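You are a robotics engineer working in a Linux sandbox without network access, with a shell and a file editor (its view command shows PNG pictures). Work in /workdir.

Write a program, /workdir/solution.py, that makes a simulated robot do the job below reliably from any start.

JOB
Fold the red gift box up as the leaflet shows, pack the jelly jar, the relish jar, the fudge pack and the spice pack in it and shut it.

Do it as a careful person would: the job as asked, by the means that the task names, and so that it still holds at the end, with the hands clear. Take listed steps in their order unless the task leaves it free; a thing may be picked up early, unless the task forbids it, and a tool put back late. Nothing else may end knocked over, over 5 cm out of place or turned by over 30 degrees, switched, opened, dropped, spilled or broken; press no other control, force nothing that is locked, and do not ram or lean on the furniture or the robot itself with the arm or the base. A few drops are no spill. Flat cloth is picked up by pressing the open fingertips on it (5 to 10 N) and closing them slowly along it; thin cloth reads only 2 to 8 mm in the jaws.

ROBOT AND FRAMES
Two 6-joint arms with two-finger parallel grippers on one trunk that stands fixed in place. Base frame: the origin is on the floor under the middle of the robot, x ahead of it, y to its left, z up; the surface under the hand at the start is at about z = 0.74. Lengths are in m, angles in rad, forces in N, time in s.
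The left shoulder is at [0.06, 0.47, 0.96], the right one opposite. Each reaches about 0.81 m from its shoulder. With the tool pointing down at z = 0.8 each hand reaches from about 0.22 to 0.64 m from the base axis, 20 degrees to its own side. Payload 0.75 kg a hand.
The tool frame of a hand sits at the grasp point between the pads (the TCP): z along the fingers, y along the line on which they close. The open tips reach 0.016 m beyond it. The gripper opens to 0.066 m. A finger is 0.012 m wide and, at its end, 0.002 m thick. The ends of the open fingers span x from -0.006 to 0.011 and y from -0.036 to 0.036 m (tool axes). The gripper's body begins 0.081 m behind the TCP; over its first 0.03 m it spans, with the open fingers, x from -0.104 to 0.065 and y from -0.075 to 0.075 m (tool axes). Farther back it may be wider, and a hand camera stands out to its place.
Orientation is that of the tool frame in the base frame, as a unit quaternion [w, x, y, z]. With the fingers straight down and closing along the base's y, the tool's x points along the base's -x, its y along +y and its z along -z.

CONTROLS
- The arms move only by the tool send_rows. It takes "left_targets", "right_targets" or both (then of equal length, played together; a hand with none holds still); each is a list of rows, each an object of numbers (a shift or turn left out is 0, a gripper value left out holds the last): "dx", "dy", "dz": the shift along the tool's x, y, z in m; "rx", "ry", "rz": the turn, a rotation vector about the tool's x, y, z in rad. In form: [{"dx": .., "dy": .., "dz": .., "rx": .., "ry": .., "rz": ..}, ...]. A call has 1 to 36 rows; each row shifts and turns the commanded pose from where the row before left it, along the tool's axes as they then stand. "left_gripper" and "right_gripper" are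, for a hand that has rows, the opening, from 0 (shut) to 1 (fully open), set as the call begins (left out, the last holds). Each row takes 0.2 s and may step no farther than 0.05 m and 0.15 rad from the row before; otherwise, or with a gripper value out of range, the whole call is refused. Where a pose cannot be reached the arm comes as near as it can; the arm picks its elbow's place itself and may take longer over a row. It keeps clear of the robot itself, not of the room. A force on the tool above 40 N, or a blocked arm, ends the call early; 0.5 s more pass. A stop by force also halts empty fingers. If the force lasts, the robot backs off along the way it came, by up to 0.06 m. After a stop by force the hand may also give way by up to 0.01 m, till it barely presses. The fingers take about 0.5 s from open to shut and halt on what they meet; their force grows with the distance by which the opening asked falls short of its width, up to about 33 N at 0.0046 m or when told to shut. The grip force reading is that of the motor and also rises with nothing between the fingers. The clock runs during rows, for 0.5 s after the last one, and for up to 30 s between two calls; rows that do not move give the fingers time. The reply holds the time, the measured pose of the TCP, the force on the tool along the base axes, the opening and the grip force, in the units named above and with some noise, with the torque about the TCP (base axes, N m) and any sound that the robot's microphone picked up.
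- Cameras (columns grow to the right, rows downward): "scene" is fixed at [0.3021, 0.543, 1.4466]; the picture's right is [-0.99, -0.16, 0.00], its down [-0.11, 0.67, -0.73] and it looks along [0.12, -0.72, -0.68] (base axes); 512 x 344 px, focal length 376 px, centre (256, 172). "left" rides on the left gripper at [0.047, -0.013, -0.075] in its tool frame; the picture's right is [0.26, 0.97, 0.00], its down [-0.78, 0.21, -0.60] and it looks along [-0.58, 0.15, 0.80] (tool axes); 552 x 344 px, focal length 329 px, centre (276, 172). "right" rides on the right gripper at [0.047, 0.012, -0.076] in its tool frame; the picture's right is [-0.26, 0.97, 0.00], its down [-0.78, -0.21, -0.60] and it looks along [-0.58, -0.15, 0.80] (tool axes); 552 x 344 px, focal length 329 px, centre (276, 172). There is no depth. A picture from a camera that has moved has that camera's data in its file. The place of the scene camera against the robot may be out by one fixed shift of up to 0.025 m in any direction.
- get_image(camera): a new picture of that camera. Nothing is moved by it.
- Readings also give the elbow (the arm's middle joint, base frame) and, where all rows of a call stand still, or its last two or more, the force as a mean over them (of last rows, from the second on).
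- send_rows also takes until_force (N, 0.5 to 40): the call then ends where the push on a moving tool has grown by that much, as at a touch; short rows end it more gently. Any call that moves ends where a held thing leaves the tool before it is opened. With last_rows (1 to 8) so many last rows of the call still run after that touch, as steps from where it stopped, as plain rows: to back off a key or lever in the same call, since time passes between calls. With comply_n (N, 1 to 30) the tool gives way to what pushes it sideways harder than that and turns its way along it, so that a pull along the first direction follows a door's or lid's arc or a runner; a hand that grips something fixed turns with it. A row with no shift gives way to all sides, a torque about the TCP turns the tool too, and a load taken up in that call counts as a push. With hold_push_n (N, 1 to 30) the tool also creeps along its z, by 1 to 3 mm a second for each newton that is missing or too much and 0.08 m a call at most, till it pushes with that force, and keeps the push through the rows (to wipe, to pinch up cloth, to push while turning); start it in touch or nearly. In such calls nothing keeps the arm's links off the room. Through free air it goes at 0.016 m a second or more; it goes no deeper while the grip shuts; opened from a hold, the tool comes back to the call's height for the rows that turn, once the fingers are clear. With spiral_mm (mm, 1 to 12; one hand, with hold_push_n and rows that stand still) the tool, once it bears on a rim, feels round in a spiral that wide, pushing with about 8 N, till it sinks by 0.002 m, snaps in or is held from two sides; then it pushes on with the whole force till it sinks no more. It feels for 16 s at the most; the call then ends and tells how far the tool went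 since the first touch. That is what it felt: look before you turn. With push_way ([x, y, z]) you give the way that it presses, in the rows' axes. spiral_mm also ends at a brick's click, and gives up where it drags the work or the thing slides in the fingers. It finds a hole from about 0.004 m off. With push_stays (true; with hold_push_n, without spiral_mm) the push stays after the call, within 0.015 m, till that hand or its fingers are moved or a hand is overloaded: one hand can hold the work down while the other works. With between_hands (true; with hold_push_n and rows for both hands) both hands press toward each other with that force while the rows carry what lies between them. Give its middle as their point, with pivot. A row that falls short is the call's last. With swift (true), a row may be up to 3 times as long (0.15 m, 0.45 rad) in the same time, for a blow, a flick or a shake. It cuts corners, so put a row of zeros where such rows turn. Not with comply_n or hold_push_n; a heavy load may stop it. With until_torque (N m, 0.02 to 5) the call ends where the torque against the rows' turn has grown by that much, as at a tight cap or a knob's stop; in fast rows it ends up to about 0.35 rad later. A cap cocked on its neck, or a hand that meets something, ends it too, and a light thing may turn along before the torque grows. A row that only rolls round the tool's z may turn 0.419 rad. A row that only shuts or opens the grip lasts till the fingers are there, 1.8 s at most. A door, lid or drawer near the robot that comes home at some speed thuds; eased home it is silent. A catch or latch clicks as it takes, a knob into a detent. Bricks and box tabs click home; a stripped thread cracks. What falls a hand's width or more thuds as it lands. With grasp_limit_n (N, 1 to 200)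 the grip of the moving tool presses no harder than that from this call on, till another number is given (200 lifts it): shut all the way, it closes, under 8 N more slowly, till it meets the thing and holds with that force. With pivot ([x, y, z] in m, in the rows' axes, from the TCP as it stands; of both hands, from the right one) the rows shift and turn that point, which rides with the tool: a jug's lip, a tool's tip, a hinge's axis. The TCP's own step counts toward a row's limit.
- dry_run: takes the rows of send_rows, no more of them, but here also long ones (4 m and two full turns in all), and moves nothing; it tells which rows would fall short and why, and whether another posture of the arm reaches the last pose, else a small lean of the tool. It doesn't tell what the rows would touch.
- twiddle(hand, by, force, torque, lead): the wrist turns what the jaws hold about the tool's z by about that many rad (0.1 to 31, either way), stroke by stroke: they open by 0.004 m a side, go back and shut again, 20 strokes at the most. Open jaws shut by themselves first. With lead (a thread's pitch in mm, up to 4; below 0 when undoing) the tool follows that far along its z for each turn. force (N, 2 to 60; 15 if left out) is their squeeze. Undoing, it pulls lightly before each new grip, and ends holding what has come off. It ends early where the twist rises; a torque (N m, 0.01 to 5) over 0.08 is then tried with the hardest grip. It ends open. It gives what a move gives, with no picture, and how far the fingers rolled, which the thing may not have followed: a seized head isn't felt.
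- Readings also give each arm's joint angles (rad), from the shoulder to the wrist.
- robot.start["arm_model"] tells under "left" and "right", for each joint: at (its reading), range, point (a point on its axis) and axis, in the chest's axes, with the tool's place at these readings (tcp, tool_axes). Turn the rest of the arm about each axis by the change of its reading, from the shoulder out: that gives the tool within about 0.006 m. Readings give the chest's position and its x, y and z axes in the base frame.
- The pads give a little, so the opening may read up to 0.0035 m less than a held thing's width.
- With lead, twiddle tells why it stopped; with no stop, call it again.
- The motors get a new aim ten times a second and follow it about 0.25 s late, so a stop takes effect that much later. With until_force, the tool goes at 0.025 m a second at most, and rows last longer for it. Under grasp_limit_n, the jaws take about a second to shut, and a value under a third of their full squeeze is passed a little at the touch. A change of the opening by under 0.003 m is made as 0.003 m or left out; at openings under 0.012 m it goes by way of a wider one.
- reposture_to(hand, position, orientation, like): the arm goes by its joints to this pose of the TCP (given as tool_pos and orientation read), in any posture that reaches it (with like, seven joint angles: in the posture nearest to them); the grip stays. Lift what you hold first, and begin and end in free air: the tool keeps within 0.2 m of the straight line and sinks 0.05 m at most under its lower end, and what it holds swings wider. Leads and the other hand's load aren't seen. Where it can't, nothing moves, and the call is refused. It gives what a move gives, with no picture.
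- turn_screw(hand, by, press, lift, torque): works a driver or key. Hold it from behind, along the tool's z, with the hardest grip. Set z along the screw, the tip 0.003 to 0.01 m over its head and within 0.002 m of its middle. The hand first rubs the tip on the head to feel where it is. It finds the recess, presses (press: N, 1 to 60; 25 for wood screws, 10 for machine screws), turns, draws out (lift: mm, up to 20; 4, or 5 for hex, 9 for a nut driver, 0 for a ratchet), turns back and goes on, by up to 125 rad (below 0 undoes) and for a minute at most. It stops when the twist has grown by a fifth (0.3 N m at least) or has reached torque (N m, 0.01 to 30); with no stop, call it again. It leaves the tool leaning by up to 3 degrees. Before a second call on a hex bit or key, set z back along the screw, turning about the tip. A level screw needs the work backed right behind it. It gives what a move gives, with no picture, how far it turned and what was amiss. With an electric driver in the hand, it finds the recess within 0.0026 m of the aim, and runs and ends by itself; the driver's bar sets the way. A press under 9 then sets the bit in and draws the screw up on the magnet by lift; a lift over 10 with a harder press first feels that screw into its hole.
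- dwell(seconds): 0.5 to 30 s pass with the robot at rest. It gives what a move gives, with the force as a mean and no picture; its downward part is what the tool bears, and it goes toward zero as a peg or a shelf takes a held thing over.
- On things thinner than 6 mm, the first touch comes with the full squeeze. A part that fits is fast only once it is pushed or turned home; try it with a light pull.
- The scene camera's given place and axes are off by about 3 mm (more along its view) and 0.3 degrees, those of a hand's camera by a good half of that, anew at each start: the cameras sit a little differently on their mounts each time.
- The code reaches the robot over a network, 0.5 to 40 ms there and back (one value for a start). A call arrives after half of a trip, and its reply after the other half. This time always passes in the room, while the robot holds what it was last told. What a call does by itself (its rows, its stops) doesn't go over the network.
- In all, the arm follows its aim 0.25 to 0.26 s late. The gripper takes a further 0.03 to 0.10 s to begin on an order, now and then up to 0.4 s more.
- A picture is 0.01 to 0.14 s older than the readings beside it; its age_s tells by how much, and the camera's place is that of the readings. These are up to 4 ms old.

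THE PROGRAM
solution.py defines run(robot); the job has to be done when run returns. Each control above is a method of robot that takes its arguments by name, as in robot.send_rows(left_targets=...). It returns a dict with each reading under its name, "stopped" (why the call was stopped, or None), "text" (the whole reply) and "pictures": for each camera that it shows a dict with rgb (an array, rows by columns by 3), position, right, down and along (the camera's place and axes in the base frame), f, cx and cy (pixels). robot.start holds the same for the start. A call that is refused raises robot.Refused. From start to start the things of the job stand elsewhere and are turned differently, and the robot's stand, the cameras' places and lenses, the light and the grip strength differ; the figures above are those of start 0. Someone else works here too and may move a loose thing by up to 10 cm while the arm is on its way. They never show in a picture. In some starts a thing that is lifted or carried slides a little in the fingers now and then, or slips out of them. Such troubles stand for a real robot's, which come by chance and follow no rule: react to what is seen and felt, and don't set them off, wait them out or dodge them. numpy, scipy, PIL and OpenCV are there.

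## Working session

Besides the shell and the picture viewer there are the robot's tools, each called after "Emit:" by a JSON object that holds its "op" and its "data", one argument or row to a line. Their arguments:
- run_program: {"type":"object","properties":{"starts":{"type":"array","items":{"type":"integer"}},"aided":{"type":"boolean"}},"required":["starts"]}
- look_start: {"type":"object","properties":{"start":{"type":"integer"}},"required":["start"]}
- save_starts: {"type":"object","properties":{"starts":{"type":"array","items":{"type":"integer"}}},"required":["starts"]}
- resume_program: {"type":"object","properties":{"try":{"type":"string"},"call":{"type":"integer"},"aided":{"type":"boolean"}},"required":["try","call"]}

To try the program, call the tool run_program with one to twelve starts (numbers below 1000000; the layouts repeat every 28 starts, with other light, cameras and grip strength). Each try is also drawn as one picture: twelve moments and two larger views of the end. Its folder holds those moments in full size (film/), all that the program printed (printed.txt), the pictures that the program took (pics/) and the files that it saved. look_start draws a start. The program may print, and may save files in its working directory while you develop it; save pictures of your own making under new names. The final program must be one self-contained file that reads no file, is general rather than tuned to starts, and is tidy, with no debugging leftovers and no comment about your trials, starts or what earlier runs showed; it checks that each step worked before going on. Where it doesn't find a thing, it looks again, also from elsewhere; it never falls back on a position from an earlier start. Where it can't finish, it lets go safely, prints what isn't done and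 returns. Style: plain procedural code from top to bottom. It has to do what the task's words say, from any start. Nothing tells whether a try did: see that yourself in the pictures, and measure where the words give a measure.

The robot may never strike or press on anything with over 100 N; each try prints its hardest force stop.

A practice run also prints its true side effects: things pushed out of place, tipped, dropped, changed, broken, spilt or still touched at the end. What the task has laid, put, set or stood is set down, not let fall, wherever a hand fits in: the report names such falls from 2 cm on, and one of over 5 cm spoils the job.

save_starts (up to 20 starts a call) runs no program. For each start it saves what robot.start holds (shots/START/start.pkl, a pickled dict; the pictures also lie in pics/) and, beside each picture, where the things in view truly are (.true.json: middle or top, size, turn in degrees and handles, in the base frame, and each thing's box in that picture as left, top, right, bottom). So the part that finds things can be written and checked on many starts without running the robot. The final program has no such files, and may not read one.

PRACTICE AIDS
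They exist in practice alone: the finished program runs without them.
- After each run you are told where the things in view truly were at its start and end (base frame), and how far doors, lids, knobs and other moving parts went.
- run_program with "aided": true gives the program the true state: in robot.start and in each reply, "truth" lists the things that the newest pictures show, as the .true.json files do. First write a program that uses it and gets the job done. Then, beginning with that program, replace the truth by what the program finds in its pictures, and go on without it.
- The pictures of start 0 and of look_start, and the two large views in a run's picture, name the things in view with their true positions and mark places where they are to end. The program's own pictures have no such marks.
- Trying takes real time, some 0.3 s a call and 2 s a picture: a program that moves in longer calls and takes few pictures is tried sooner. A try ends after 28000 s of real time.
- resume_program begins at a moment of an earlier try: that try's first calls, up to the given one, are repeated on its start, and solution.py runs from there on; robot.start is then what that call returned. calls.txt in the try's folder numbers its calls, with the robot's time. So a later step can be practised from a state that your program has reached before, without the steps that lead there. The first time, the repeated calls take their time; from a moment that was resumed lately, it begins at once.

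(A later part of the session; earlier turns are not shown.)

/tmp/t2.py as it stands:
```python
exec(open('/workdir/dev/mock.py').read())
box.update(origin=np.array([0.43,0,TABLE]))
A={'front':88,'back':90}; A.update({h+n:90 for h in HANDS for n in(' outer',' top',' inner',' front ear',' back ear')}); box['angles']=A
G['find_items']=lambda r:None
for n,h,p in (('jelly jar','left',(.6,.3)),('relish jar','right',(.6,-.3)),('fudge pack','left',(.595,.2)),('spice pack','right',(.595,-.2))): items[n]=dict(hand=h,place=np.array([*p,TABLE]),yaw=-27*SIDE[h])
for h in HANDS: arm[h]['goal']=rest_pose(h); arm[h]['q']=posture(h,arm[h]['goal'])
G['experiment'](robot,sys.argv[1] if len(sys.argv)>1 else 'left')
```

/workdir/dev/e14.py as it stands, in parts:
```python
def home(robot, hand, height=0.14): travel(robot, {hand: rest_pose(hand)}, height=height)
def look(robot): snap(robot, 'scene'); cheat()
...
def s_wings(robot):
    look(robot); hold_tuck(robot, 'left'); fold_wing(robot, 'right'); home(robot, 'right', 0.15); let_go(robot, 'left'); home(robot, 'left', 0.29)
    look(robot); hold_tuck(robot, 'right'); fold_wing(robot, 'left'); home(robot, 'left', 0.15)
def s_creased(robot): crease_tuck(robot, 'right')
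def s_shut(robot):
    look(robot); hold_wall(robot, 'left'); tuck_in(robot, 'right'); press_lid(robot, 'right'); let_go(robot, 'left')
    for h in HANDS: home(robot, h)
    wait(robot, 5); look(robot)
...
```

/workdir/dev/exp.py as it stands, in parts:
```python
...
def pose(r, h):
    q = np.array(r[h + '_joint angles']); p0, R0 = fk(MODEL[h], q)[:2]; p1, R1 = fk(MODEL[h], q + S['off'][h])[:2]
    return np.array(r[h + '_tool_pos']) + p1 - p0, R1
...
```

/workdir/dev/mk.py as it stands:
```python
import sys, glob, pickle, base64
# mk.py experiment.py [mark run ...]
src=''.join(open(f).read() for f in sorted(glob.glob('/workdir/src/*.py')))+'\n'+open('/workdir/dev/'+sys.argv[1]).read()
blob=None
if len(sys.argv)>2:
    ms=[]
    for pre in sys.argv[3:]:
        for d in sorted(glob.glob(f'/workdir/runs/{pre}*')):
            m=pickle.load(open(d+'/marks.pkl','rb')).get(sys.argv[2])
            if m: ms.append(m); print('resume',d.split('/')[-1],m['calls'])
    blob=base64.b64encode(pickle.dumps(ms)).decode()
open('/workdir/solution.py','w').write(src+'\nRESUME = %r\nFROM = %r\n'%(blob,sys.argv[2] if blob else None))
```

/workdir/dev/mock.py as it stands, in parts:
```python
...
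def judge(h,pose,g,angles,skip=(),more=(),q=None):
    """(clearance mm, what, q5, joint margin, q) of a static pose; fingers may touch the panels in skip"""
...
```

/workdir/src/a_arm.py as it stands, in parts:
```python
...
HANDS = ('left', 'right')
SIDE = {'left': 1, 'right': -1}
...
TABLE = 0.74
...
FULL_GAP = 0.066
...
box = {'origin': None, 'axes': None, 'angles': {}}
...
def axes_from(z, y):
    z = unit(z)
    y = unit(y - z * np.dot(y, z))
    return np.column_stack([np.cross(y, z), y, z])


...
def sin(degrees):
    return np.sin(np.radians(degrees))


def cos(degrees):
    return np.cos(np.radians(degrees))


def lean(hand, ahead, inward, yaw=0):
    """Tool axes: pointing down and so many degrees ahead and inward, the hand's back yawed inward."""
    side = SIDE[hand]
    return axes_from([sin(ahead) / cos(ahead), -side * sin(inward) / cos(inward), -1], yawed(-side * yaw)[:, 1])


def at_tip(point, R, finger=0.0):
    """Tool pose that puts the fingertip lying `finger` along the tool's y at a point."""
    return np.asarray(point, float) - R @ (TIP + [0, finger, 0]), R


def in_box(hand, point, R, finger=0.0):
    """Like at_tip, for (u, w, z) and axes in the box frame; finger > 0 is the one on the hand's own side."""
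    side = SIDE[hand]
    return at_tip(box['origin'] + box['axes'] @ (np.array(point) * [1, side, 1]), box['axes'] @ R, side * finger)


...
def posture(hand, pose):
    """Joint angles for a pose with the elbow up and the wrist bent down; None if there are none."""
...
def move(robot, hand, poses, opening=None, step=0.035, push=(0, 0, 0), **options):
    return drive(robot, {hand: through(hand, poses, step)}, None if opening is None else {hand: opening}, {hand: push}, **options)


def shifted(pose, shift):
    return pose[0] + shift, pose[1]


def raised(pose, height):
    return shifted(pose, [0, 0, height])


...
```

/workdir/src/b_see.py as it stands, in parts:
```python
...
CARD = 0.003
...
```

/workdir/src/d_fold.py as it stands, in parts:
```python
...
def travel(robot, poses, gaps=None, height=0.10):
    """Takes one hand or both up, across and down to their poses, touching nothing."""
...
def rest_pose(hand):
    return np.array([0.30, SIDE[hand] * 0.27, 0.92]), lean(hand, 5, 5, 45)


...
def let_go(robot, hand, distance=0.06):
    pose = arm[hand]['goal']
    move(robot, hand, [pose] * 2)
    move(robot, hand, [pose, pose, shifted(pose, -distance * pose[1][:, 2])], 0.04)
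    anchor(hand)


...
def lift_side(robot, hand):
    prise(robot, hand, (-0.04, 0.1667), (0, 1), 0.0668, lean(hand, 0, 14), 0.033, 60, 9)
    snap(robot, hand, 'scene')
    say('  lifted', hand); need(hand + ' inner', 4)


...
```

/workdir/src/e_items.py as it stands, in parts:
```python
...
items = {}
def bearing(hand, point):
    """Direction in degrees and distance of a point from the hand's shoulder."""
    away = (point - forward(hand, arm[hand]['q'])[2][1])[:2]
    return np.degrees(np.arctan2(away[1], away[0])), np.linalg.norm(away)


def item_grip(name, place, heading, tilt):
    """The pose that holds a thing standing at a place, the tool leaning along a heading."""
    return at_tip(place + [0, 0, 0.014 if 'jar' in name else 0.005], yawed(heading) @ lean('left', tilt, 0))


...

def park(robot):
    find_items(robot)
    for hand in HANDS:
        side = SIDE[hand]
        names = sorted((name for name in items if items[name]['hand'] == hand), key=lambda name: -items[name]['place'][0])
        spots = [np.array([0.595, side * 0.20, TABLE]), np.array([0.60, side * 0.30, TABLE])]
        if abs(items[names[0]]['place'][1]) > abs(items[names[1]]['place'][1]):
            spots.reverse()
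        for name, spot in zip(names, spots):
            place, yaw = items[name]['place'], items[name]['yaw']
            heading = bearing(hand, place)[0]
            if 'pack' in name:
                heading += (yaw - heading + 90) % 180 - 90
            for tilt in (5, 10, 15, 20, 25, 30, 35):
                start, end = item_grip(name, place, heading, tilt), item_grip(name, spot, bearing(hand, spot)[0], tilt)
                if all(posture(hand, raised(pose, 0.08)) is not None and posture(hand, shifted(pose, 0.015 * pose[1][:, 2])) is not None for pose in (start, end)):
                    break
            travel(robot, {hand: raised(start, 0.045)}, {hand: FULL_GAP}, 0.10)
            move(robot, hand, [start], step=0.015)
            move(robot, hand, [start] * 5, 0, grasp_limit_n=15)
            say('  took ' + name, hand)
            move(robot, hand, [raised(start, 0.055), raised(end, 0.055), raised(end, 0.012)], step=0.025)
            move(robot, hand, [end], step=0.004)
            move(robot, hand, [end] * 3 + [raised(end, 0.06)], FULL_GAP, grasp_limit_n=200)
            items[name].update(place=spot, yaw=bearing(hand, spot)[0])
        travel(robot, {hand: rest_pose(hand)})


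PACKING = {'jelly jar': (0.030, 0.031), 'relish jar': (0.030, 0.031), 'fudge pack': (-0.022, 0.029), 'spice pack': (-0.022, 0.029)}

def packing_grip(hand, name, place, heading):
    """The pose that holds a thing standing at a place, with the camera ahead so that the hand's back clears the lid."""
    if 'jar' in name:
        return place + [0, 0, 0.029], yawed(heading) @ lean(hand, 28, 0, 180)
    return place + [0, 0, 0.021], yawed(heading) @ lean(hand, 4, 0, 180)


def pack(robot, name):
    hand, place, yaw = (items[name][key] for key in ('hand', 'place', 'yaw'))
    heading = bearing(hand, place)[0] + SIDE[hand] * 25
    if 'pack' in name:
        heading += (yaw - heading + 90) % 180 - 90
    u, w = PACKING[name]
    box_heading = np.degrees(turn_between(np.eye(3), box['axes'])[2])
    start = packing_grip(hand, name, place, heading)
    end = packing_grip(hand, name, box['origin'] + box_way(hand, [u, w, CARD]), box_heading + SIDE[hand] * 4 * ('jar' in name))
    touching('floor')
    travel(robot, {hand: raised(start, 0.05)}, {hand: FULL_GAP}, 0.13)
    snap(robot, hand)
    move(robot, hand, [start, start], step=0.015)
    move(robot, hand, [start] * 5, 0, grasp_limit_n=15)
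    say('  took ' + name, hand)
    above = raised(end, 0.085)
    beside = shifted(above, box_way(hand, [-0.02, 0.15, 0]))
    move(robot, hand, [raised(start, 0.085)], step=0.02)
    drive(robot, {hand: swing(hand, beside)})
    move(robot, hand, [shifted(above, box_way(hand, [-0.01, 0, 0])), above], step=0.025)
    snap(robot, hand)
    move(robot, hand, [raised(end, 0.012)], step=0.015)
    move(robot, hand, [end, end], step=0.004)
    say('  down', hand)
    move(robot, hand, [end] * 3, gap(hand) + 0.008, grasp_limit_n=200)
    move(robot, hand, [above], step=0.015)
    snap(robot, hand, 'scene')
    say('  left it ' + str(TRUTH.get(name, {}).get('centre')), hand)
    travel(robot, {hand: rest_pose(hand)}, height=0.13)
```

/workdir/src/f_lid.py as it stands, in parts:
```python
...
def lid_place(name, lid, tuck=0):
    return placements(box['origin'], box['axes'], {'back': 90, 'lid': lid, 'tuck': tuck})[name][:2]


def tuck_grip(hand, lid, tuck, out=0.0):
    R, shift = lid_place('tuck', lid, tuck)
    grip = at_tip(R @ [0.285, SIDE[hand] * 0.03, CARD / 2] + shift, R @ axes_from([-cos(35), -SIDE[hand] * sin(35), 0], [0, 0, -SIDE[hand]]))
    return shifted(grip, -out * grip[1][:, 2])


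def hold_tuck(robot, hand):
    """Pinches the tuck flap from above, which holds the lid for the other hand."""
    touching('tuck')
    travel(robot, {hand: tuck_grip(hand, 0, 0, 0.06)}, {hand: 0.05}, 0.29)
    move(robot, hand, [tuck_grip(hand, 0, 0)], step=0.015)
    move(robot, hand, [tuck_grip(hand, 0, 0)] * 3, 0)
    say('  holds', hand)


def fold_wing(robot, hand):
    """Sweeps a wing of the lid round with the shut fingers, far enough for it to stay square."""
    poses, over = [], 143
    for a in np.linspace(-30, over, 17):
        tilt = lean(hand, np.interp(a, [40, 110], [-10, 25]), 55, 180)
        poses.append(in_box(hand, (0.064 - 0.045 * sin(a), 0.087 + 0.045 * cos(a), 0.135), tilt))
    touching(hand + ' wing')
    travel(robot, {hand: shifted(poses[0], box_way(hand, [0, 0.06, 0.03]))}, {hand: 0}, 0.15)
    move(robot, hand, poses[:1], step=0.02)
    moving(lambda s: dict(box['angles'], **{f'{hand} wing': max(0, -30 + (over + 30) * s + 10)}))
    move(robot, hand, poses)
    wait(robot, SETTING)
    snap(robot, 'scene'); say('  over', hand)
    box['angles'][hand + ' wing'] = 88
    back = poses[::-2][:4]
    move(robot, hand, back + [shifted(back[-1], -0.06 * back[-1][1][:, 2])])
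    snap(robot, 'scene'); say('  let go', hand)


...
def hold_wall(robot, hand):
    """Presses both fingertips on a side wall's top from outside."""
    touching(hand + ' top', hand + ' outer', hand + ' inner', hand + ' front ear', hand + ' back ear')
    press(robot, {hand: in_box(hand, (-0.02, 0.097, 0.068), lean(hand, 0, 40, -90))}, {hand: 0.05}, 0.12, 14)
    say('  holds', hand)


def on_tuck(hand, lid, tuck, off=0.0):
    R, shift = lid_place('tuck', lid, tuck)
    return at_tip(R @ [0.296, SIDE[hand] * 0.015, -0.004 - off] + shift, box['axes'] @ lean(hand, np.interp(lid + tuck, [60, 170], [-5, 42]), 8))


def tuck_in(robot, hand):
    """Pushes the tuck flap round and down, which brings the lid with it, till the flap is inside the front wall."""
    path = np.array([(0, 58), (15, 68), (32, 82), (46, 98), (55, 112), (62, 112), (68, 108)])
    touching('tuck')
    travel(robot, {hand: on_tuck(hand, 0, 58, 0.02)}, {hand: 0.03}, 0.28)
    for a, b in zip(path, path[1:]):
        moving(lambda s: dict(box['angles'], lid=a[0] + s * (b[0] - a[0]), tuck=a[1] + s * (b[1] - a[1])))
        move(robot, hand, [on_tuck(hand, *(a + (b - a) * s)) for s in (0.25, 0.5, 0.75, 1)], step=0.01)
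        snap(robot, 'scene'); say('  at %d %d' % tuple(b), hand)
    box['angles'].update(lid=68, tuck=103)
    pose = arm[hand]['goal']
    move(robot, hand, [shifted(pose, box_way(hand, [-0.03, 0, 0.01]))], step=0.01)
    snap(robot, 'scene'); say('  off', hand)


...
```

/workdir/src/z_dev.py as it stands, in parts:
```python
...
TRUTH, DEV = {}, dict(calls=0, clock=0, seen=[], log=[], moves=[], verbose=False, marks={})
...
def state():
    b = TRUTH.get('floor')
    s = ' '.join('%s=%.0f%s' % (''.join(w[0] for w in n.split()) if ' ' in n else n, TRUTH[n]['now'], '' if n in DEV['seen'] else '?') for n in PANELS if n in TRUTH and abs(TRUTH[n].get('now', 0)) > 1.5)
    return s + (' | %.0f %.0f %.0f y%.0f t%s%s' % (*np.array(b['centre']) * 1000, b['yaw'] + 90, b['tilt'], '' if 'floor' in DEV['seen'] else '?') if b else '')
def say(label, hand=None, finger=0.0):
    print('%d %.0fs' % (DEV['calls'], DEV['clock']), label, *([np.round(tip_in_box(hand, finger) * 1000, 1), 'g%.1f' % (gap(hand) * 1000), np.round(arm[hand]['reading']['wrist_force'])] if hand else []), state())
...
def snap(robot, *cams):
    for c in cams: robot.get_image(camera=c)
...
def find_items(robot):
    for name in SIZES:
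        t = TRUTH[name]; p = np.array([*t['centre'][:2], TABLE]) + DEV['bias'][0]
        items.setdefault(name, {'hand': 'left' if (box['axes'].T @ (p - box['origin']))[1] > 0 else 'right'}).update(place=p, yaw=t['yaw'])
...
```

```bash
cd /workdir; python3 - <<'E'
s=open('src/e_items.py').read()
i=s.index("def park(robot):"); j=s.index("PACKING =")
s=s[:i]+'''def along_item(name, heading):
    """The heading nearest to the given one along which the thing can be gripped."""
    return heading if 'jar' in name else heading + (items[name]['yaw'] - heading + 90) % 180 - 90


def within_reach(hand, pose):
    return all(posture(hand, other) is not None for other in (raised(pose, 0.10), shifted(pose, 0.012 * pose[1][:, 2])))


def shift_item(robot, name, spot):
    hand, place = items[name]['hand'], items[name]['place']
    heading, new_heading = along_item(name, bearing(hand, place)[0]), bearing(hand, spot)[0] + SIDE[hand] * 25
    for tilt in (5, 10, 15, 20, 25, 30, 35):
        start, end = item_grip(name, place, heading, tilt), item_grip(name, spot, new_heading, tilt)
        if within_reach(hand, start) and within_reach(hand, end):
            break
    travel(robot, {hand: raised(start, 0.045)}, {hand: FULL_GAP}, 0.10)
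    move(robot, hand, [start], step=0.015)
    move(robot, hand, [start] * 5, 0, grasp_limit_n=15)
    say('  took ' + name, hand)
    move(robot, hand, [raised(start, 0.055), raised(end, 0.055), raised(end, 0.012)], step=0.025)
    move(robot, hand, [end], step=0.004)
    move(robot, hand, [end] * 3 + [raised(end, 0.06)], FULL_GAP, grasp_limit_n=200)
    items[name].update(place=spot, yaw=new_heading)


def park(robot):
    find_items(robot)
    for hand in HANDS:
        side = SIDE[hand]
        names = sorted((name for name in items if items[name]['hand'] == hand), key=lambda name: -items[name]['place'][0])
        for name in names:
            shift_item(robot, name, np.array([0.595, side * (0.2 if 'jar' in name else 0.30), TABLE]))
        travel(robot, {hand: rest_pose(hand)})


'''+s[j:]
a=s.index("    hand, place, yaw = (items"); b=s.index("    u, w = PACKING")
s=s[:a]+'''    hand = items[name]['hand']
    for _ in range(2):
        place = items[name]['place']
        start = packing_grip(hand, name, place, along_item(name, bearing(hand, place)[0] + SIDE[hand] * (25 if 'jar' in name else 90)))
        if within_reach(hand, start):
            break
        shift_item(robot, name, np.array([0.45, SIDE[hand] * 0.24, TABLE]))
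        snap(robot, 'scene'); find_items(robot)
'''+s[b:]
s=s.replace("    start = packing_grip(hand, name, place, heading)\n","")
open('src/e_items.py','w').write(s)
E
python3 dev/mk.py e14.py; python3 /tmp/t2.py
```

```text
8s   took jelly jar
16s   down
19s   left it None
33s   took relish jar
41s   down
44s   left it None
   ? 4 rows left lim1/ 11@3
   ? 5 rows left lim1/ 11@0
55s   took fudge pack
   ? 12 rows left lim1/ 14@0; left rail/left wing 4@6
71s   took fudge pack
79s   down
82s   left it None
   ? 4 rows right lim1/ 11@3
   ? 5 rows right lim1/ 11@0
93s   took spice pack
   ? 12 rows right lim1/ 14@0; right rail/right wing 4@6
109s   took spice pack
117s   down
120s   left it None
125s packed
132s   holds
   ? 37 rows right lim6/ 7@34
   ? 4 rows right lim6/ 4@3
   ? 17 rows right lim6/ 4@0
157s   over
159s   let go
   ? 2 rows left f+/tuck 0@0; left f-/tuck 0@0
179s   holds
   ? 37 rows left lim6/ 7@34
   ? 4 rows left lim6/ 4@3
   ? 17 rows left lim6/ 4@0
204s   over
206s   let go
213s wings
   ? jump right [ 0.8386  0.3809  0.      1.6944 -0.7364  0.1045 -0.3157] [ 0.8143  0.386   0.      1.6275 -0.0269  0.2122 -0.9744]
   ? 15 rows right f+/tuck 0@0; right f-/tuck 0@0; right q5/ 10@7
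223s   bent
   ? 5 rows right f+/tuck 0@0; right f-/tuck 0@2
   ? 2 rows right f+/tuck 0@0; right f-/tuck 0@0
226s   let go
226s creased
233s   holdsTraceback (most recent call last):
  File "/tmp/t2.py", line 7, in <module>
    G['experiment'](robot,sys.argv[1] if len(sys.argv)>1 else 'left')
    ~~~~~~~~~~~~~~~^^^^^^^^^^^^^^^^^^^^^^^^^^^^^^^^^^^^^^^^^^^^^^^^^^
  File "<string>", line 1133, in experiment
  File "<string>", line 1127, in s_shut
  File "<string>", line 991, in tuck_in
  File "<string>", line 525, in travel
  File "<string>", line 190, in swing
Stuck: the right hand cannot reach [ 0.48 -0.02  1.02]
```

```bash
cd /workdir; cat > /tmp/p.py <<'E'
exec(open('/workdir/dev/mock.py').read())
box.update(origin=np.array([0.43,0,TABLE]))
A={'front':88,'back':90}; A.update({h+n:90 for h in HANDS for n in(' outer',' top',' inner',' front ear',' back ear')})
def path(h,poses,g,angs,skip):
    q=None; out=[]
    for p,a in zip(poses,angs):
        j=judge(h,p,g,a,skip,q=q)
        if not j: return 'unreach %d'%len(out)
        q=j[3]; out.append(j)
    return '%s q5 %.2f lim %.2f'%(min(o[0] for o in out),min(abs(o[1]) for o in out),min(o[2] for o in out))
h='right'; W=dict(A,**{'left wing':90,'right wing':90})
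for skew,d,w in ((0,.285,.0),(10,.285,.02),(55,.298,.06),(65,.298,.064),(75,.298,.066)):
  for flip in (1,-1):
    P=[];An=[]
    for s in np.linspace(0,1,9):
        R,shift=lid_place('tuck',-8*s,98*s)
        P.append(at_tip(R@[d,SIDE[h]*w,CARD/2]+shift,R@axes_from([-cos(skew),-SIDE[h]*sin(skew),0],[0,0,-flip*SIDE[h]]))); An.append(dict(W,lid=-8*s,tuck=98*s))
    print('crease',skew,flip,path(h,P,0.002,An,('tuck',)))
for a0,a1,inw,y0,y1 in ((-10,25,55,165,165),(0,25,55,170,160),(0,30,60,150,150),(0,30,60,90,90),(0,35,55,0,0),(0,30,65,120,120)):
    P=[];An=[]
    for a in np.linspace(-30,143,11):
        P.append(in_box(h,(0.064-0.045*sin(a),0.087+0.045*cos(a),0.135),lean(h,np.interp(a,[40,110],[a0,a1]),inw,np.interp(a,[40,110],[y0,y1])))); An.append(dict(A,**{h+' wing':max(0,a+8)}))
    print('wing',a0,a1,inw,y0,y1,path(h,P,0,An,(h+' wing',)))
for a0,a1,inw,y in ((-5,42,20,0),(5,42,25,0),(10,45,8,0),(15,45,0,0),(5,42,25,20),(10,45,15,0)):
    P=[];An=[]
    for lid,tuck in [(0,58),(15,68),(32,82),(46,98),(55,112),(62,112),(68,108)]:
        R,shift=lid_place('tuck',lid,tuck)
        P.append(at_tip(R@[0.296,SIDE[h]*0.015,-0.004]+shift,lean(h,np.interp(lid+tuck,[60,170],[a0,a1]),inw,y))); An.append(dict(W,lid=lid,tuck=tuck))
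    print('tuck',a0,a1,inw,y,path(h,P,0.0,An,('tuck',)), posture(h,raised(P[0],0.04)) is not None)
E
python3 /tmp/p.py | sed 's/np.float64//g'
```

```text
crease 0 1 unreach 0
crease 0 -1 unreach 0
crease 10 1 unreach 0
crease 10 -1 unreach 0
crease 55 1 unreach 5
crease 55 -1 (3, 'f-', 'right wing') q5 0.47 lim 0.24
crease 65 1 unreach 4
crease 65 -1 (4, 'f-', 'right wing') q5 0.72 lim 0.56
crease 75 1 unreach 4
crease 75 -1 (3, 'f-', 'right wing') q5 0.95 lim 0.60
wing -10 25 55 165 165 unreach 5
wing 0 25 55 170 160 unreach 0
wing 0 30 60 150 150 unreach 6
wing 0 30 60 90 90 (19, 'f-', 'lid') q5 0.57 lim 0.54
wing 0 35 55 0 0 (16, 'f-', 'lid') q5 0.40 lim 0.54
wing 0 30 65 120 120 (16, 'f-', 'lid') q5 0.69 lim 0.28
tuck -5 42 20 0 (2, 'f+', 'front') q5 0.55 lim 0.27 False
tuck 5 42 25 0 (2, 'f+', 'front') q5 0.43 lim 0.56 True
tuck 10 45 8 0 (2, 'f+', 'front') q5 0.78 lim 0.34 False
tuck 15 45 0 0 unreach 0 False
tuck 5 42 25 20 (2, 'f+', 'front') q5 0.43 lim 0.55 True
tuck 10 45 15 0 (2, 'f+', 'front') q5 0.66 lim 0.49 True
```

```bash
cd /workdir; python3 - <<'E'
s=open('src/f_lid.py').read()
s=s.replace("R @ [0.285, SIDE[hand] * 0.03, CARD / 2] + shift, R @ axes_from([-cos(35), -SIDE[hand] * sin(35), 0], [0, 0, -SIDE[hand]]))","R @ [0.296, SIDE[hand] * 0.063, CARD / 2] + shift, R @ axes_from([-cos(65), -SIDE[hand] * sin(65), 0], [0, 0, SIDE[hand]]))")
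s=s.replace("lean(hand, np.interp(a, [40, 110], [-10, 25]), 55, 180)","lean(hand, np.interp(a, [40, 110], [0, 30]), 60, 90)")
s=s.replace("[60, 170], [-5, 42]), 8))","[60, 170], [10, 45]), 15))").replace("(68, 108)","(66, 109)").replace("on_tuck(hand, 0, 58, 0.02)}, {hand: 0.03}, 0.28)","on_tuck(hand, 0, 58, 0.02)}, {hand: 0.03}, 0.26)")
s=s.replace("{hand: 0.05}, 0.29)","{hand: 0.05}, 0.2)")
open('src/f_lid.py','w').write(s)
s=open('dev/e14.py').read()
s=s.replace("let_go(robot, 'left'); home(robot, 'left', 0.29)","let_go(robot, 'left', 0.09); home(robot, 'left')")
open('dev/e14.py','w').write(s)
s=open('src/e_items.py').read()
s=s.replace("[0.45, SIDE[hand] * 0.24, TABLE]","[0.42, SIDE[hand] * 0.26, TABLE]")
open('src/e_items.py','w').write(s)
E
python3 dev/mk.py e14.py; python3 /tmp/t2.py packed
```

```text
8s   holds
29s   over
31s   let go
   ? 2 rows left f+/tuck 0@0; left f-/tuck 0@0
50s   holds
70s   over
72s   let go
75s wings
   ? 15 rows right f+/tuck 0@0; right f-/tuck 0@5; right f-/right wing 3@14
85s   bent
   ? 5 rows right f+/tuck 0@2; right f-/tuck 0@0
   ? 2 rows right f+/tuck 0@0; right f-/tuck 0@0
89s   let go
89s creased
96s   holds
103s   at 15 68
105s   at 32 82
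107s   at 46 98
108s   at 55 112
110s   at 62 112
   ? 4 rows right f-/front 5@3
111s   at 66 109
112s   off
118s   down
131s   pressed
133s   off
   ? 2 rows left f+/left front ear 3@0; left f+/left outer 0@0; left f+/left top 0@0; left f+/left inner 4@0; left f-/left outer 0@0; left f-/left top 0@0; left f-/left inner 4@0
   ? 4 rows left f+/left front ear 3@0; left f+/left outer 0@0; left f+/left top 0@0; left f+/left inner 4@0; left f-/left outer 0@0; left f-/left top 0@0; left f-/left inner 4@0
149s shut
```

```bash
cd /workdir; python3 dev/mk.py e14.py held 031_start3
```

```text
resume 031_start3 196
```

Emit:
{"op": "resume_program", "data": {
  "try": "031_start3",
  "call": 196,
  "aided": true
}}

```text
start 3: the program ran to its end; ended at 433 s after 30 calls; force stops 0; side effects: gift box is still touched; gift box right side is still touched; gift box right inner is still touched; gift box front is still touched; picture: runs/036_start3/film.png
truly, at the start (base frame, m): red gift box middle [0.305, -0.045, 0.741], turned -96.0 degrees; jelly jar middle [0.422, 0.243, 0.76], turned 3.0 degrees; red gift box inside top [0.309, -0.046, 0.743], turned -96.0 degrees; relish jar middle [0.455, -0.271, 0.76], turned 12.0 degrees; fudge pack middle [0.574, 0.194, 0.75], turned 5.0 degrees; spice pack middle [0.546, -0.253, 0.75], turned -39.0 degrees; red gift box right outer wall middle [0.291, -0.176, 0.741], turned to 0.0 degrees (shut 90.0, open 0.0); red gift box right back ear middle [0.386, -0.179, 0.741], turned to 0.0 degrees (shut 90.0, open 0.0); red gift box right wall top middle [0.287, -0.211, 0.741], turned to 0.0 degrees (shut 90.0, open 0.0); red gift box back wall middle [0.401, -0.056, 0.741], turned to -0.0 degrees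 (shut 90.0, open 0.0); red gift box right inner wall middle [0.283, -0.246, 0.741], turned to 0.0 degrees (shut 90.0, open 0.0); red gift box left wall top middle [0.323, 0.121, 0.741], turned to 0.0 degrees (shut 90.0, open 0.0); red gift box left inner wall middle [0.327, 0.156, 0.741], turned to 0.0 degrees (shut 90.0, open 0.0); red gift box left outer wall middle [0.319, 0.085, 0.741], turned to 0.0 degrees (shut 90.0, open 0.0); red gift box right front ear middle [0.197, -0.158, 0.741], turned to -0.0 degrees (shut 90.0, open 0.0); red gift box front wall middle [0.209, -0.035, 0.741], turned to 0.0 degrees (shut 90.0, open 0.0)
truly, at the end (base frame, m): red gift box middle [0.43, -0.001, 0.742], turned -88.0 degrees; jelly jar middle [0.603, 0.301, 0.76], turned 18.0 degrees; red gift box inside top [0.434, -0.001, 0.743], turned -88.0 degrees; relish jar middle [0.601, -0.303, 0.76], turned 3.0 degrees; fudge pack middle [0.598, 0.198, 0.75], turned -28.0 degrees; spice pack middle [0.591, -0.202, 0.75], turned 27.0 degrees; red gift box right front ear middle [0.395, -0.098, 0.775], turned to 89.8 degrees (shut 90.0, open 0.0); red gift box right outer wall middle [0.434, -0.1, 0.774], turned to 90.2 degrees (shut 90.0, open 0.0); red gift box right inner wall middle [0.434, -0.093, 0.775], turned to 99.4 degrees (shut 90.0, open 0.0); red gift box right wall top middle [0.434, -0.096, 0.807], turned to 81.0 degrees (shut 90.0, open 0.0); red gift box left inner wall middle [0.422, 0.2, 0.75], turned to 3.4 degrees (shut 90.0, open 0.0); red gift box left wall top middle [0.424, 0.165, 0.742], turned to 9.2 degrees (shut 90.0, open 0.0); red gift box front wall middle [0.363, -0.004, 0.774], turned to 84.2 degrees (shut 90.0, open 0.0); red gift box left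 outer wall middle [0.425, 0.13, 0.742], turned to -0.0 degrees (shut 90.0, open 0.0); red gift box left front ear middle [0.388, 0.092, 0.775], turned to 90.3 degrees (shut 90.0, open 0.0); red gift box back wall middle [0.494, 0.001, 0.774], turned to 90.9 degrees (shut 90.0, open 0.0)
truly, parts that move: red gift box right outer wall turns from 90 (shut) to 0 (open) degrees: 0 at the start, 0 to 90.4 on the way, 90.2 at the end; red gift box right back ear turns from 90 (shut) to 0 (open) degrees: 0 at the start, 0 to 90 on the way, 89.8 at the end; red gift box right wall top turns from 90 (shut) to 0 (open) degrees: 0 at the start, 0 to 98 on the way, 81 at the end; red gift box back wall turns from 90 (shut) to 0 (open) degrees: -0 at the start, -0 to 90.9 on the way, 90.9 at the end; red gift box right inner wall turns from 90 (shut) to 0 (open) degrees: 0 at the start, 0 to 111.3 on the way, 99.4 at the end; red gift box left wall top turns from 90 (shut) to 0 (open) degrees: 0 at the start, -0.4 to 26.7 on the way, 9.2 at the end; red gift box left inner wall turns from 90 (shut) to 0 (open) degrees: 0 at the start, 0 to 15.4 on the way, 3.4 at the end; red gift box left outer wall turns from 90 (shut) to 0 (open) degrees: 0 at the start, 0 to 9.4 on the way, -0 at the end
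199 405s   over [-35.4 114.7 124.4] g65.9 [ 2. -0. -7.] front=83? back=90 lfe=90 lbe=90 rfe=91 rbe=90 ro=72? rt=7 ri=17 | 428 2 742 y2 t0
201 407s   over [-35.2  61.3 104.6] g65.9 [-6. -8.  5.] front=83? back=90 lfe=90 lbe=90 rfe=91 rbe=90 ro=90 rt=16 ri=31 | 428 2 741 y2 t0
203 409s   over [-35.2  47.4  73.2] g66.1 [-4. -4.  5.] front=83 back=90 lfe=90? lbe=90 rfe=91 rbe=90 ro=88 rt=51 ri=39 | 428 3 741 y2 t0
205 410s   down 202 [-33.9  50.1  55.4] g53.1 [-8. -8.  5.] front=83 back=90 lfe=90 lbe=90 rfe=91 rbe=90 ro=90 rt=70 ri=40 | 428 3 741 y2 t0
207 411s   down 225 [-29.7  58.6  39.9] g37.3 [-7. -8.  5.] front=84 back=90 lfe=90? lbe=90 rfe=92 rbe=90 ro=90 rt=86 ri=49 | 428 4 741 y2 t0
209 412s   down 248 [-27.7  72.3  29.1] g22.7 [-6. -7.  5.] front=86 back=90 lfe=90? lbe=90 rfe=90 rbe=90 ro=90 rt=98 ri=63 | 429 5 741 y2 t0
211 414s   pinched [-27.2  94.6  15.6] g8.3 [ 2.  4. -5.] front=84 back=91 lfe=90? lbe=90 rfe=90 rbe=90 ro=90 rt=69 ri=111 | 430 2 742 y3 t0
   ! call 213 ['heard: click, click']
214 417s   slid [-26.2  95.3   3.5] g9.2 [ 4.  6. 12.] front=84 back=91 lfe=90? lbe=90 rfe=90 rbe=90 ro=90 rt=81 ri=100 | 430 1 741 y3 t0
215 418s == right front=84 back=91 lfe=90? lbe=90 rfe=90 rbe=90 ro=90 rt=81 ri=100 | 430 1 741 y3 t0
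218 421s   free front=84 back=91 lfe=90? lbe=90 rfe=90 rbe=90 ro=90 rt=81 ri=100 | 430 1 742 y3 t0
221 429s   butt [-39.8 235.6  -0.1] g66.1 [-9. 18. 12.] front=84 back=91? lfe=90 lbe=90? rfe=90 rbe=90 ro=90 rt=81 ri=100 | 430 0 742 y3 t0
223 432s   up [-37.  204.5  54.6] g66.1 [-10.  10.   2.] front=84 back=91? lfe=90 lbe=90 lo=9 lt=27 li=15 rfe=90 rbe=90? ro=90 rt=81 ri=100 | 430 -1 741 y2 t0
226 433s   lifted [-38.8 214.7  48.7] g65.9 [ 8. -5. -6.] front=84 back=91 lfe=90 lbe=90? lt=9 li=3 rfe=90 rbe=90? ro=90 rt=81 ri=99 | 430 -1 742 y2 t0
STUCK left inner at 3
```

```bash
cd /workdir; sed -i "s/; need(hand + ' inner', 4)//" src/d_fold.py; python3 dev/mk.py e14.py held 031_start3
```

```text
resume 031_start3 196
```

Emit:
{"op": "resume_program", "data": {
  "try": "031_start3",
  "call": 196,
  "aided": true
}}

```text
start 3: the program ran to its end; ended at 724 s after 193 calls; force stops 0; side effects: gift box left side is still touched; gift box left roll is still touched; picture: runs/037_start3/film.png
truly, at the start (base frame, m): red gift box middle [0.305, -0.045, 0.741], turned -96.0 degrees; jelly jar middle [0.422, 0.243, 0.76], turned 3.0 degrees; red gift box inside top [0.309, -0.046, 0.743], turned -96.0 degrees; relish jar middle [0.455, -0.271, 0.76], turned 12.0 degrees; fudge pack middle [0.574, 0.194, 0.75], turned 5.0 degrees; spice pack middle [0.546, -0.253, 0.75], turned -39.0 degrees; red gift box right outer wall middle [0.291, -0.176, 0.741], turned to 0.0 degrees (shut 90.0, open 0.0); red gift box right back ear middle [0.386, -0.179, 0.741], turned to 0.0 degrees (shut 90.0, open 0.0); red gift box right wall top middle [0.287, -0.211, 0.741], turned to 0.0 degrees (shut 90.0, open 0.0); red gift box back wall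 middle [0.401, -0.056, 0.741], turned to -0.0 degrees (shut 90.0, open 0.0); red gift box right inner wall middle [0.283, -0.246, 0.741], turned to 0.0 degrees (shut 90.0, open 0.0); red gift box left wall top middle [0.323, 0.121, 0.741], turned to 0.0 degrees (shut 90.0, open 0.0); red gift box left inner wall middle [0.327, 0.156, 0.741], turned to 0.0 degrees (shut 90.0, open 0.0); red gift box left outer wall middle [0.319, 0.085, 0.741], turned to 0.0 degrees (shut 90.0, open 0.0); red gift box right front ear middle [0.197, -0.158, 0.741], turned to -0.0 degrees (shut 90.0, open 0.0); red gift box front wall middle [0.209, -0.035, 0.741], turned to 0.0 degrees (shut 90.0, open 0.0)
truly, at the end (base frame, m): red gift box middle [0.454, 0.0, 0.741], turned -90.0 degrees; jelly jar middle [0.492, 0.034, 0.763], turned 14.0 degrees; red gift box inside top [0.458, 0.0, 0.743], turned -90.0 degrees; relish jar middle [0.483, -0.036, 0.763], turned 7.0 degrees; fudge pack middle [0.437, 0.033, 0.753], turned -1.0 degrees; spice pack middle [0.429, -0.034, 0.753], turned 0.0 degrees; red gift box left wall top middle [0.454, 0.095, 0.807], turned to 79.8 degrees (shut 90.0, open 0.0); red gift box left outer wall middle [0.453, 0.098, 0.774], turned to 89.7 degrees (shut 90.0, open 0.0); red gift box left front ear middle [0.418, 0.095, 0.773], turned to 89.6 degrees (shut 90.0, open 0.0); red gift box left inner wall middle [0.454, 0.091, 0.776], turned to 99.5 degrees (shut 90.0, open 0.0); red gift box left lid wing middle [0.49, 0.089, 0.869], turned to 86.5 degrees (shut 90.0, open 0.0); red gift box front wall middle [0.389, 0.0, 0.774], turned to 89.5 degrees (shut 90.0, open 0.0); red gift box back wall middle [0.517, 0.0, 0.774], turned to 91.0 degrees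 (shut 90.0, open 0.0); red gift box lid middle [0.514, 0.0, 0.869], turned to 1.2 degrees (shut 90.0, open 0.0); red gift box right lid wing middle [0.49, -0.089, 0.869], turned to 86.2 degrees (shut 90.0, open 0.0); red gift box tuck flap middle [0.49, 0.0, 0.95], turned to 47.5 degrees (shut 90.0, open 0.0)
truly, parts that move: red gift box right outer wall turns from 90 (shut) to 0 (open) degrees: 0 at the start, 0 to 90.4 on the way, 89.6 at the end; red gift box right back ear turns from 90 (shut) to 0 (open) degrees: 0 at the start, 0 to 90 on the way, 89.6 at the end; red gift box right wall top turns from 90 (shut) to 0 (open) degrees: 0 at the start, 0 to 96.8 on the way, 80.7 at the end; red gift box back wall turns from 90 (shut) to 0 (open) degrees: -0 at the start, -0 to 91.2 on the way, 91 at the end; red gift box right inner wall turns from 90 (shut) to 0 (open) degrees: 0 at the start, 0 to 110 on the way, 98.5 at the end; red gift box left wall top turns from 90 (shut) to 0 (open) degrees: 0 at the start, -3.7 to 88.5 on the way, 79.8 at the end; red gift box left inner wall turns from 90 (shut) to 0 (open) degrees: 0 at the start, 0 to 111 on the way, 99.5 at the end; red gift box left outer wall turns from 90 (shut) to 0 (open) degrees: 0 at the start, 0 to 90.4 on the way, 89.7 at the end
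90? lo=90 lt=80 li=100 rfe=90? rbe=90? ro=90 rt=81 ri=99 | 428 -2 741 y1 t0
343 614s   down [-16.9  32.3   6.4] g34.7 [-3. -4.  6.] front=89 back=91 lfe=90 lbe=90? lo=90 lt=80 li=100 rfe=90? rbe=90? ro=90 rt=81 ri=99 | 428 -2 741 y1 t0
347 618s   left it [0.407, -0.036, 0.753] [-16.9  31.1  87.8] g42.8 [ 1.  2. -7.] front=89 back=91 lfe=90? lbe=90? lo=90? lt=80 li=100 rfe=90? rbe=90? ro=90 rt=81 ri=99 | 428 -2 741 y1 t0
349 623s == packed front=89 back=91? lfe=90? lbe=90? lo=90 lt=80 li=100 rfe=90? rbe=90? ro=90 rt=81 ri=99 | 428 -2 741 y1 t0
354 632s   holds [ 64.5  61.4 233.7] g1.8 [-9.  5.  1.] front=89 back=91 lfe=90? lbe=90? lo=90 lt=80 li=100 rfe=90? rbe=90? ro=90? rt=81 ri=99? | 428 -2 741 y1 t0
359 653s   over [ 38.   49.9 133. ] g0.0 [-6. -4.  2.] front=89 back=90? lfe=90? lbe=90? lo=90? lt=80 li=100 rfe=90? rbe=90? ro=90 rt=81 ri=99 rw=145 | 428 1 741 y1 t0
361 655s   let go [ 11.9 147.5 166.2] g0.0 [10.  5. -6.] front=89? back=90? lfe=90? lbe=90? lo=90 lt=80 li=100 rfe=90? rbe=90? ro=90 rt=81 ri=99 rw=86 | 428 0 741 y1 t0
370 675s   holds [ 65.3  61.3 234.4] g1.8 [-9. -5.  2.] front=89 back=90 lfe=90? lbe=90? lo=90? lt=80 li=100? rfe=90? rbe=90? ro=90 rt=81 ri=99 rw=86 | 428 0 741 y1 t0
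375 696s   over [ 36.   50.8 134.9] g0.0 [-6.  5.  2.] front=90 back=89? lid=-2 tuck=3 lfe=90? lbe=90? lo=90 lt=80 li=100 lw=145 rfe=90? rbe=90? ro=90 rt=81 ri=99 rw=86? | 424 -1 742 y1 t0
377 698s   let go [ 13.  145.7 166.3] g0.0 [10. -4. -6.] front=90 back=89? lid=-2 tuck=3 lfe=90? lbe=90? lo=90 lt=80 li=100 lw=86 rfe=90? rbe=90? ro=90 rt=81 ri=99 rw=86? | 424 -1 741 y1 t0
378 702s == wings front=90 back=89? lid=-2 tuck=3 lfe=90? lbe=90? lo=90 lt=80 li=100 lw=86 rfe=90? rbe=90? ro=90 rt=81 ri=98 rw=86? | 424 -1 742 y1 t0
381 712s   bent [ 39.3  58.8 190.7] g2.0 [-6. -4.  4.] front=90 back=90 lid=5 tuck=83 lfe=90? lbe=90? lo=90 lt=80 li=100 lw=86? rfe=90? rbe=90? ro=90 rt=81 ri=98 rw=86 | 460 4 741 y0 t0
385 716s   let go [  7.6 116.  225.5] g39.8 [ 9.  7. -5.] front=90 back=91 tuck=48 lfe=90? lbe=90? lo=90? lt=80 li=100? lw=86 rfe=90? rbe=90? ro=90 rt=81 ri=98 rw=86 | 454 0 741 y0 t0
385 716s == creased front=90 back=91 tuck=48 lfe=90? lbe=90? lo=90? lt=80 li=100? lw=86 rfe=90? rbe=90? ro=90 rt=81 ri=98 rw=86 | 454 0 741 y0 t0
388 723s   holds [-21.6  99.8  66.1] g49.9 [-6.  3. 17.] front=90 back=91 tuck=48 lfe=90? lbe=90? lo=90 lt=80 li=100 lw=86 rfe=90? rbe=90? ro=90? rt=81 ri=98? rw=86 | 454 0 741 y0 t0
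STUCK the right hand cannot reach [ 0.5  -0.02  1.  ]
```

```bash
cd /workdir; sed -E 's/ (lfe|lbe|rfe|rbe|lo|ro)=(89|90|91)\??//g' runs/037_start3/printed.txt | sed -n 10,52p | cut -c1-150; python3 - <<'E'
import re
s=open('/workdir/src/z_dev.py').read()
s=s.replace("abs(TRUTH[n].get('now', 0)) > 1.5)","abs(TRUTH[n].get('now', 0)) > 1.5 and not (abs(TRUTH[n]['now'] - 90) < 2.6 and n.split()[-1] in ('ear', 'outer', 'front', 'back')) and not (n.split()[-1] in ('top', 'inner') and box['angles'].get('left outer', 0) > 85))")
open('/workdir/src/z_dev.py','w').write(s)
E
```

```text
215 418s == right front=84 back=91 rt=80 ri=100 | 430 0 741 y3 t0
218 421s   free front=84 back=91 rt=80 ri=100 | 430 0 742 y3 t0
221 429s   butt [-40.9 238.8  -0.2] g66.1 [-10.  21.  20.] front=84 back=91? rt=80 ri=100 | 427 3 742 y3 t0
223 432s   up [-39.5 204.2  52.2] g66.1 [-9. 10.  3.] front=84 back=91? lo=10 lt=18 li=25 rt=81 ri=100 | 428 0 741 y3 t0
226 433s   lifted [-40.4 214.5  46.8] g65.9 [10. -7. -6.] front=84 back=91 lt=5 li=9 rt=81 ri=100 | 428 0 742 y3 t0
231 448s   up [-22.5 107.8  46.2] g66.1 [-4.  7.  6.] front=84 back=91? lo=79 lt=-4 rt=81 ri=100 | 429 -1 742 y2 t0
234 451s   away [-26.4 245.2  22. ] g65.9 [  8.  -3. -10.] front=84 back=91 lo=30 li=6 rt=81 ri=100 | 429 -1 741 y2 t0
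234 451s == louter front=84 back=91 lo=30 li=6 rt=81 ri=100 | 429 -1 741 y2 t0
237 456s   over [-36.  113.7 124.2] g65.9 [-1.  2. -6.] front=84? back=91? lo=77 lt=6 li=11 rt=81 ri=100 | 429 -1 741 y2 t0
239 459s   over [-36.   60.7 102.2] g65.9 [-8.  9.  5.] front=84? back=91? lt=24 li=26 rt=81 ri=100 | 429 -1 741 y2 t0
241 460s   over [-35.9  46.8  71.4] g66.1 [-5.  6.  6.] front=84? back=91? lt=64 li=26 rt=81 ri=100 | 429 -1 741 y2 t0
243 461s   down 202 [-33.   50.6  53.5] g53.1 [-7.  9.  4.] front=84? back=91? lt=86 li=25 rt=81 ri=100 | 429 -1 741 y2 t0
245 462s   down 225 [-28.5  60.8  38.5] g37.6 [-6. 10.  5.] front=84? back=91? lt=88 li=48 rt=81 ri=100 | 429 -2 741 y2 t0
247 464s   down 248 [-27.4  74.3  24.8] g24.3 [-6. 10.  5.] front=84? back=91? lt=88 li=74 rt=81 ri=100 | 430 -3 741 y2 t0
249 466s   pinched [-28.9  93.6  13.4] g8.1 [-3. -1. -5.] front=84? back=91? lt=69 li=111 rt=81 ri=99 | 430 -3 742 y2 t0
   ! call 251 ['heard: click, click']
252 469s   slid [-27.9  94.    4.1] g9.4 [ 0. -2. 14.] front=84 back=91 lt=80 li=100 rt=81 ri=99 | 430 -3 741 y2 t0
258 476s   home front=84 back=91 lt=80? li=99 rt=81 ri=99 | 430 -3 742 y2 t0
263 482s   home front=89? back=91? lt=80 li=100 rt=81 ri=99 | 428 -2 741 y1 t0
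265 482s == left front=89 back=91? lt=80 li=100 rt=81 ri=99 | 428 -2 741 y1 t0
270 492s   took jelly jar [190.3 302.3  16.8] g41.9 [0. 0. 3.] front=89 back=91 lt=80 li=100 rt=81 ri=99? | 428 -2 741 y1 t0
276 500s   down [40.8 34.6 19.4] g41.9 [-5.  8.  6.] front=89 back=91 lt=80 li=100 rt=81? ri=99 | 428 -2 741 y1 t0
280 503s   left it [0.458, 0.032, 0.763] [40.4 35.5 98.3] g49.9 [ 1. -1. -7.] front=89 back=91 lt=80 li=100 rt=81 ri=99 | 428 -2 741 y1 t0
287 519s   took relish jar [179.3 304.9  16.3] g41.8 [1. 1. 4.] front=89? back=91? lt=80 li=100 rt=81 ri=99 | 428 -2 741 y1 t0
293 527s   down [41.  34.4 17.5] g41.8 [-3. -3.  4.] front=89 back=91 lt=80? li=100 rt=81 ri=99 | 428 -2 741 y1 t0
297 531s   left it [0.459, -0.037, 0.763] [39.4 33.  97.9] g49.9 [ 1.  3. -8.] front=89 back=91 lt=80 li=100? rt=81 ri=99 | 428 -2 741 y1 t0
303 544s   took fudge pack [167.7 195.4  -0. ] g35.3 [-21.  12.   3.] front=89? back=91 lt=80 li=100 rt=81 ri=99? | 428 -2 741 y1 t0
312 562s   took fudge pack [ -0.  263.7   2.9] g35.3 [ 2. -0.  4.] front=89 back=91? lt=80 li=100 rt=81 ri=99 | 428 -2 741 y1 t0
318 571s   down [-10.5  31.   11.4] g35.5 [ 3. -4.  8.] front=89 back=91 lt=80 li=100 rt=81 ri=99 | 428 -2 741 y1 t0
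322 574s   left it [0.414, 0.031, 0.753] [-16.1  34.   83.8] g43.4 [ 2. -2. -7.] front=89 back=91 lt=80 li=100 rt=81 ri=99 | 428 -2 741 y1 t0
328 587s   took spice pack [163.1 202.4   5.4] g34.7 [-19.  -9.   4.] front=89? back=91 lt=80 li=100? rt=81 ri=99 | 428 -2 741 y1 t0
337 606s   took spice pack [ -2.4 255.6   4.8] g34.7 [-2. -1.  4.] front=89 back=91 lt=80 li=100 rt=81 ri=99 | 428 -2 741 y1 t0
343 614s   down [-16.9  32.3   6.4] g34.7 [-3. -4.  6.] front=89 back=91 lt=80 li=100 rt=81 ri=99 | 428 -2 741 y1 t0
347 618s   left it [0.407, -0.036, 0.753] [-16.9  31.1  87.8] g42.8 [ 1.  2. -7.] front=89 back=91 lt=80 li=100 rt=81 ri=99 | 428 -2 741 y1 t0
349 623s == packed front=89 back=91? lt=80 li=100 rt=81 ri=99 | 428 -2 741 y1 t0
354 632s   holds [ 64.5  61.4 233.7] g1.8 [-9.  5.  1.] front=89 back=91 lt=80 li=100 rt=81 ri=99? | 428 -2 741 y1 t0
359 653s   over [ 38.   49.9 133. ] g0.0 [-6. -4.  2.] front=89 back=90? lt=80 li=100 rt=81 ri=99 rw=145 | 428 1 741 y1 t0
361 655s   let go [ 11.9 147.5 166.2] g0.0 [10.  5. -6.] front=89? back=90? lt=80 li=100 rt=81 ri=99 rw=86 | 428 0 741 y1 t0
370 675s   holds [ 65.3  61.3 234.4] g1.8 [-9. -5.  2.] front=89 back=90 lt=80 li=100? rt=81 ri=99 rw=86 | 428 0 741 y1 t0
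375 696s   over [ 36.   50.8 134.9] g0.0 [-6.  5.  2.] front=90 back=89? lid=-2 tuck=3 lt=80 li=100 lw=145 rt=81 ri=99 rw=86? | 424 -1 742 y1 t0
377 698s   let go [ 13.  145.7 166.3] g0.0 [10. -4. -6.] front=90 back=89? lid=-2 tuck=3 lt=80 li=100 lw=86 rt=81 ri=99 rw=86? | 424 -1 741 y1 t0
378 702s == wings front=90 back=89? lid=-2 tuck=3 lt=80 li=100 lw=86 rt=81 ri=98 rw=86? | 424 -1 742 y1 t0
381 712s   bent [ 39.3  58.8 190.7] g2.0 [-6. -4.  4.] front=90 back=90 lid=5 tuck=83 lt=80 li=100 lw=86? rt=81 ri=98 rw=86 | 460 4 741 y0 t0
```

```bash
cd /workdir; python3 - <<'E'
s=open('src/f_lid.py').read()
s=s.replace("[60, 170], [10, 45]), 15))","[60, 170], [12, 45]), np.interp(lid + tuck, [60, 170], [24, 10])))")
open('src/f_lid.py','w').write(s)
s=open('dev/e14.py').read()
s=s.replace("def s_creased(robot): crease_tuck","def s_creased(robot): look(robot); hold_wall(robot, 'left'); crease_tuck").replace("look(robot); hold_wall(robot, 'left'); tuck_in","look(robot); tuck_in")
open('dev/e14.py','w').write(s)
E
python3 dev/mk.py e14.py; python3 /tmp/t2.py packed | tail -22 | cut -c1-150; python3 dev/mk.py e14.py wings 037_start3
```

```text
75s wings
82s   holds
   ? 15 rows right f+/tuck 0@0; right f-/tuck 0@5; right f-/right wing 3@14
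92s   bent
   ? 5 rows right f+/tuck 0@2; right f-/tuck 0@0
   ? 2 rows right f+/tuck 0@0; right f-/tuck 0@0
96s   let go
96s creased
103s   at 15 68
105s   at 32 82
107s   at 46 98
108s   at 55 112
109s   at 62 112
   ? 4 rows right f-/front 5@3
110s   at 66 109
112s   off
117s   down
131s   pressed
132s   off
   ? 2 rows left f+/left front ear 3@0; left f+/left outer 0@0; left f+/left top 0@0; left f+/left inner 4@0; left f-/left outer 0@0; left f-/left top
   ? 4 rows left f+/left front ear 3@0; left f+/left outer 0@0; left f+/left top 0@0; left f+/left inner 4@0; left f-/left outer 0@0; left f-/left top
148s shut
resume 037_start3 378
```

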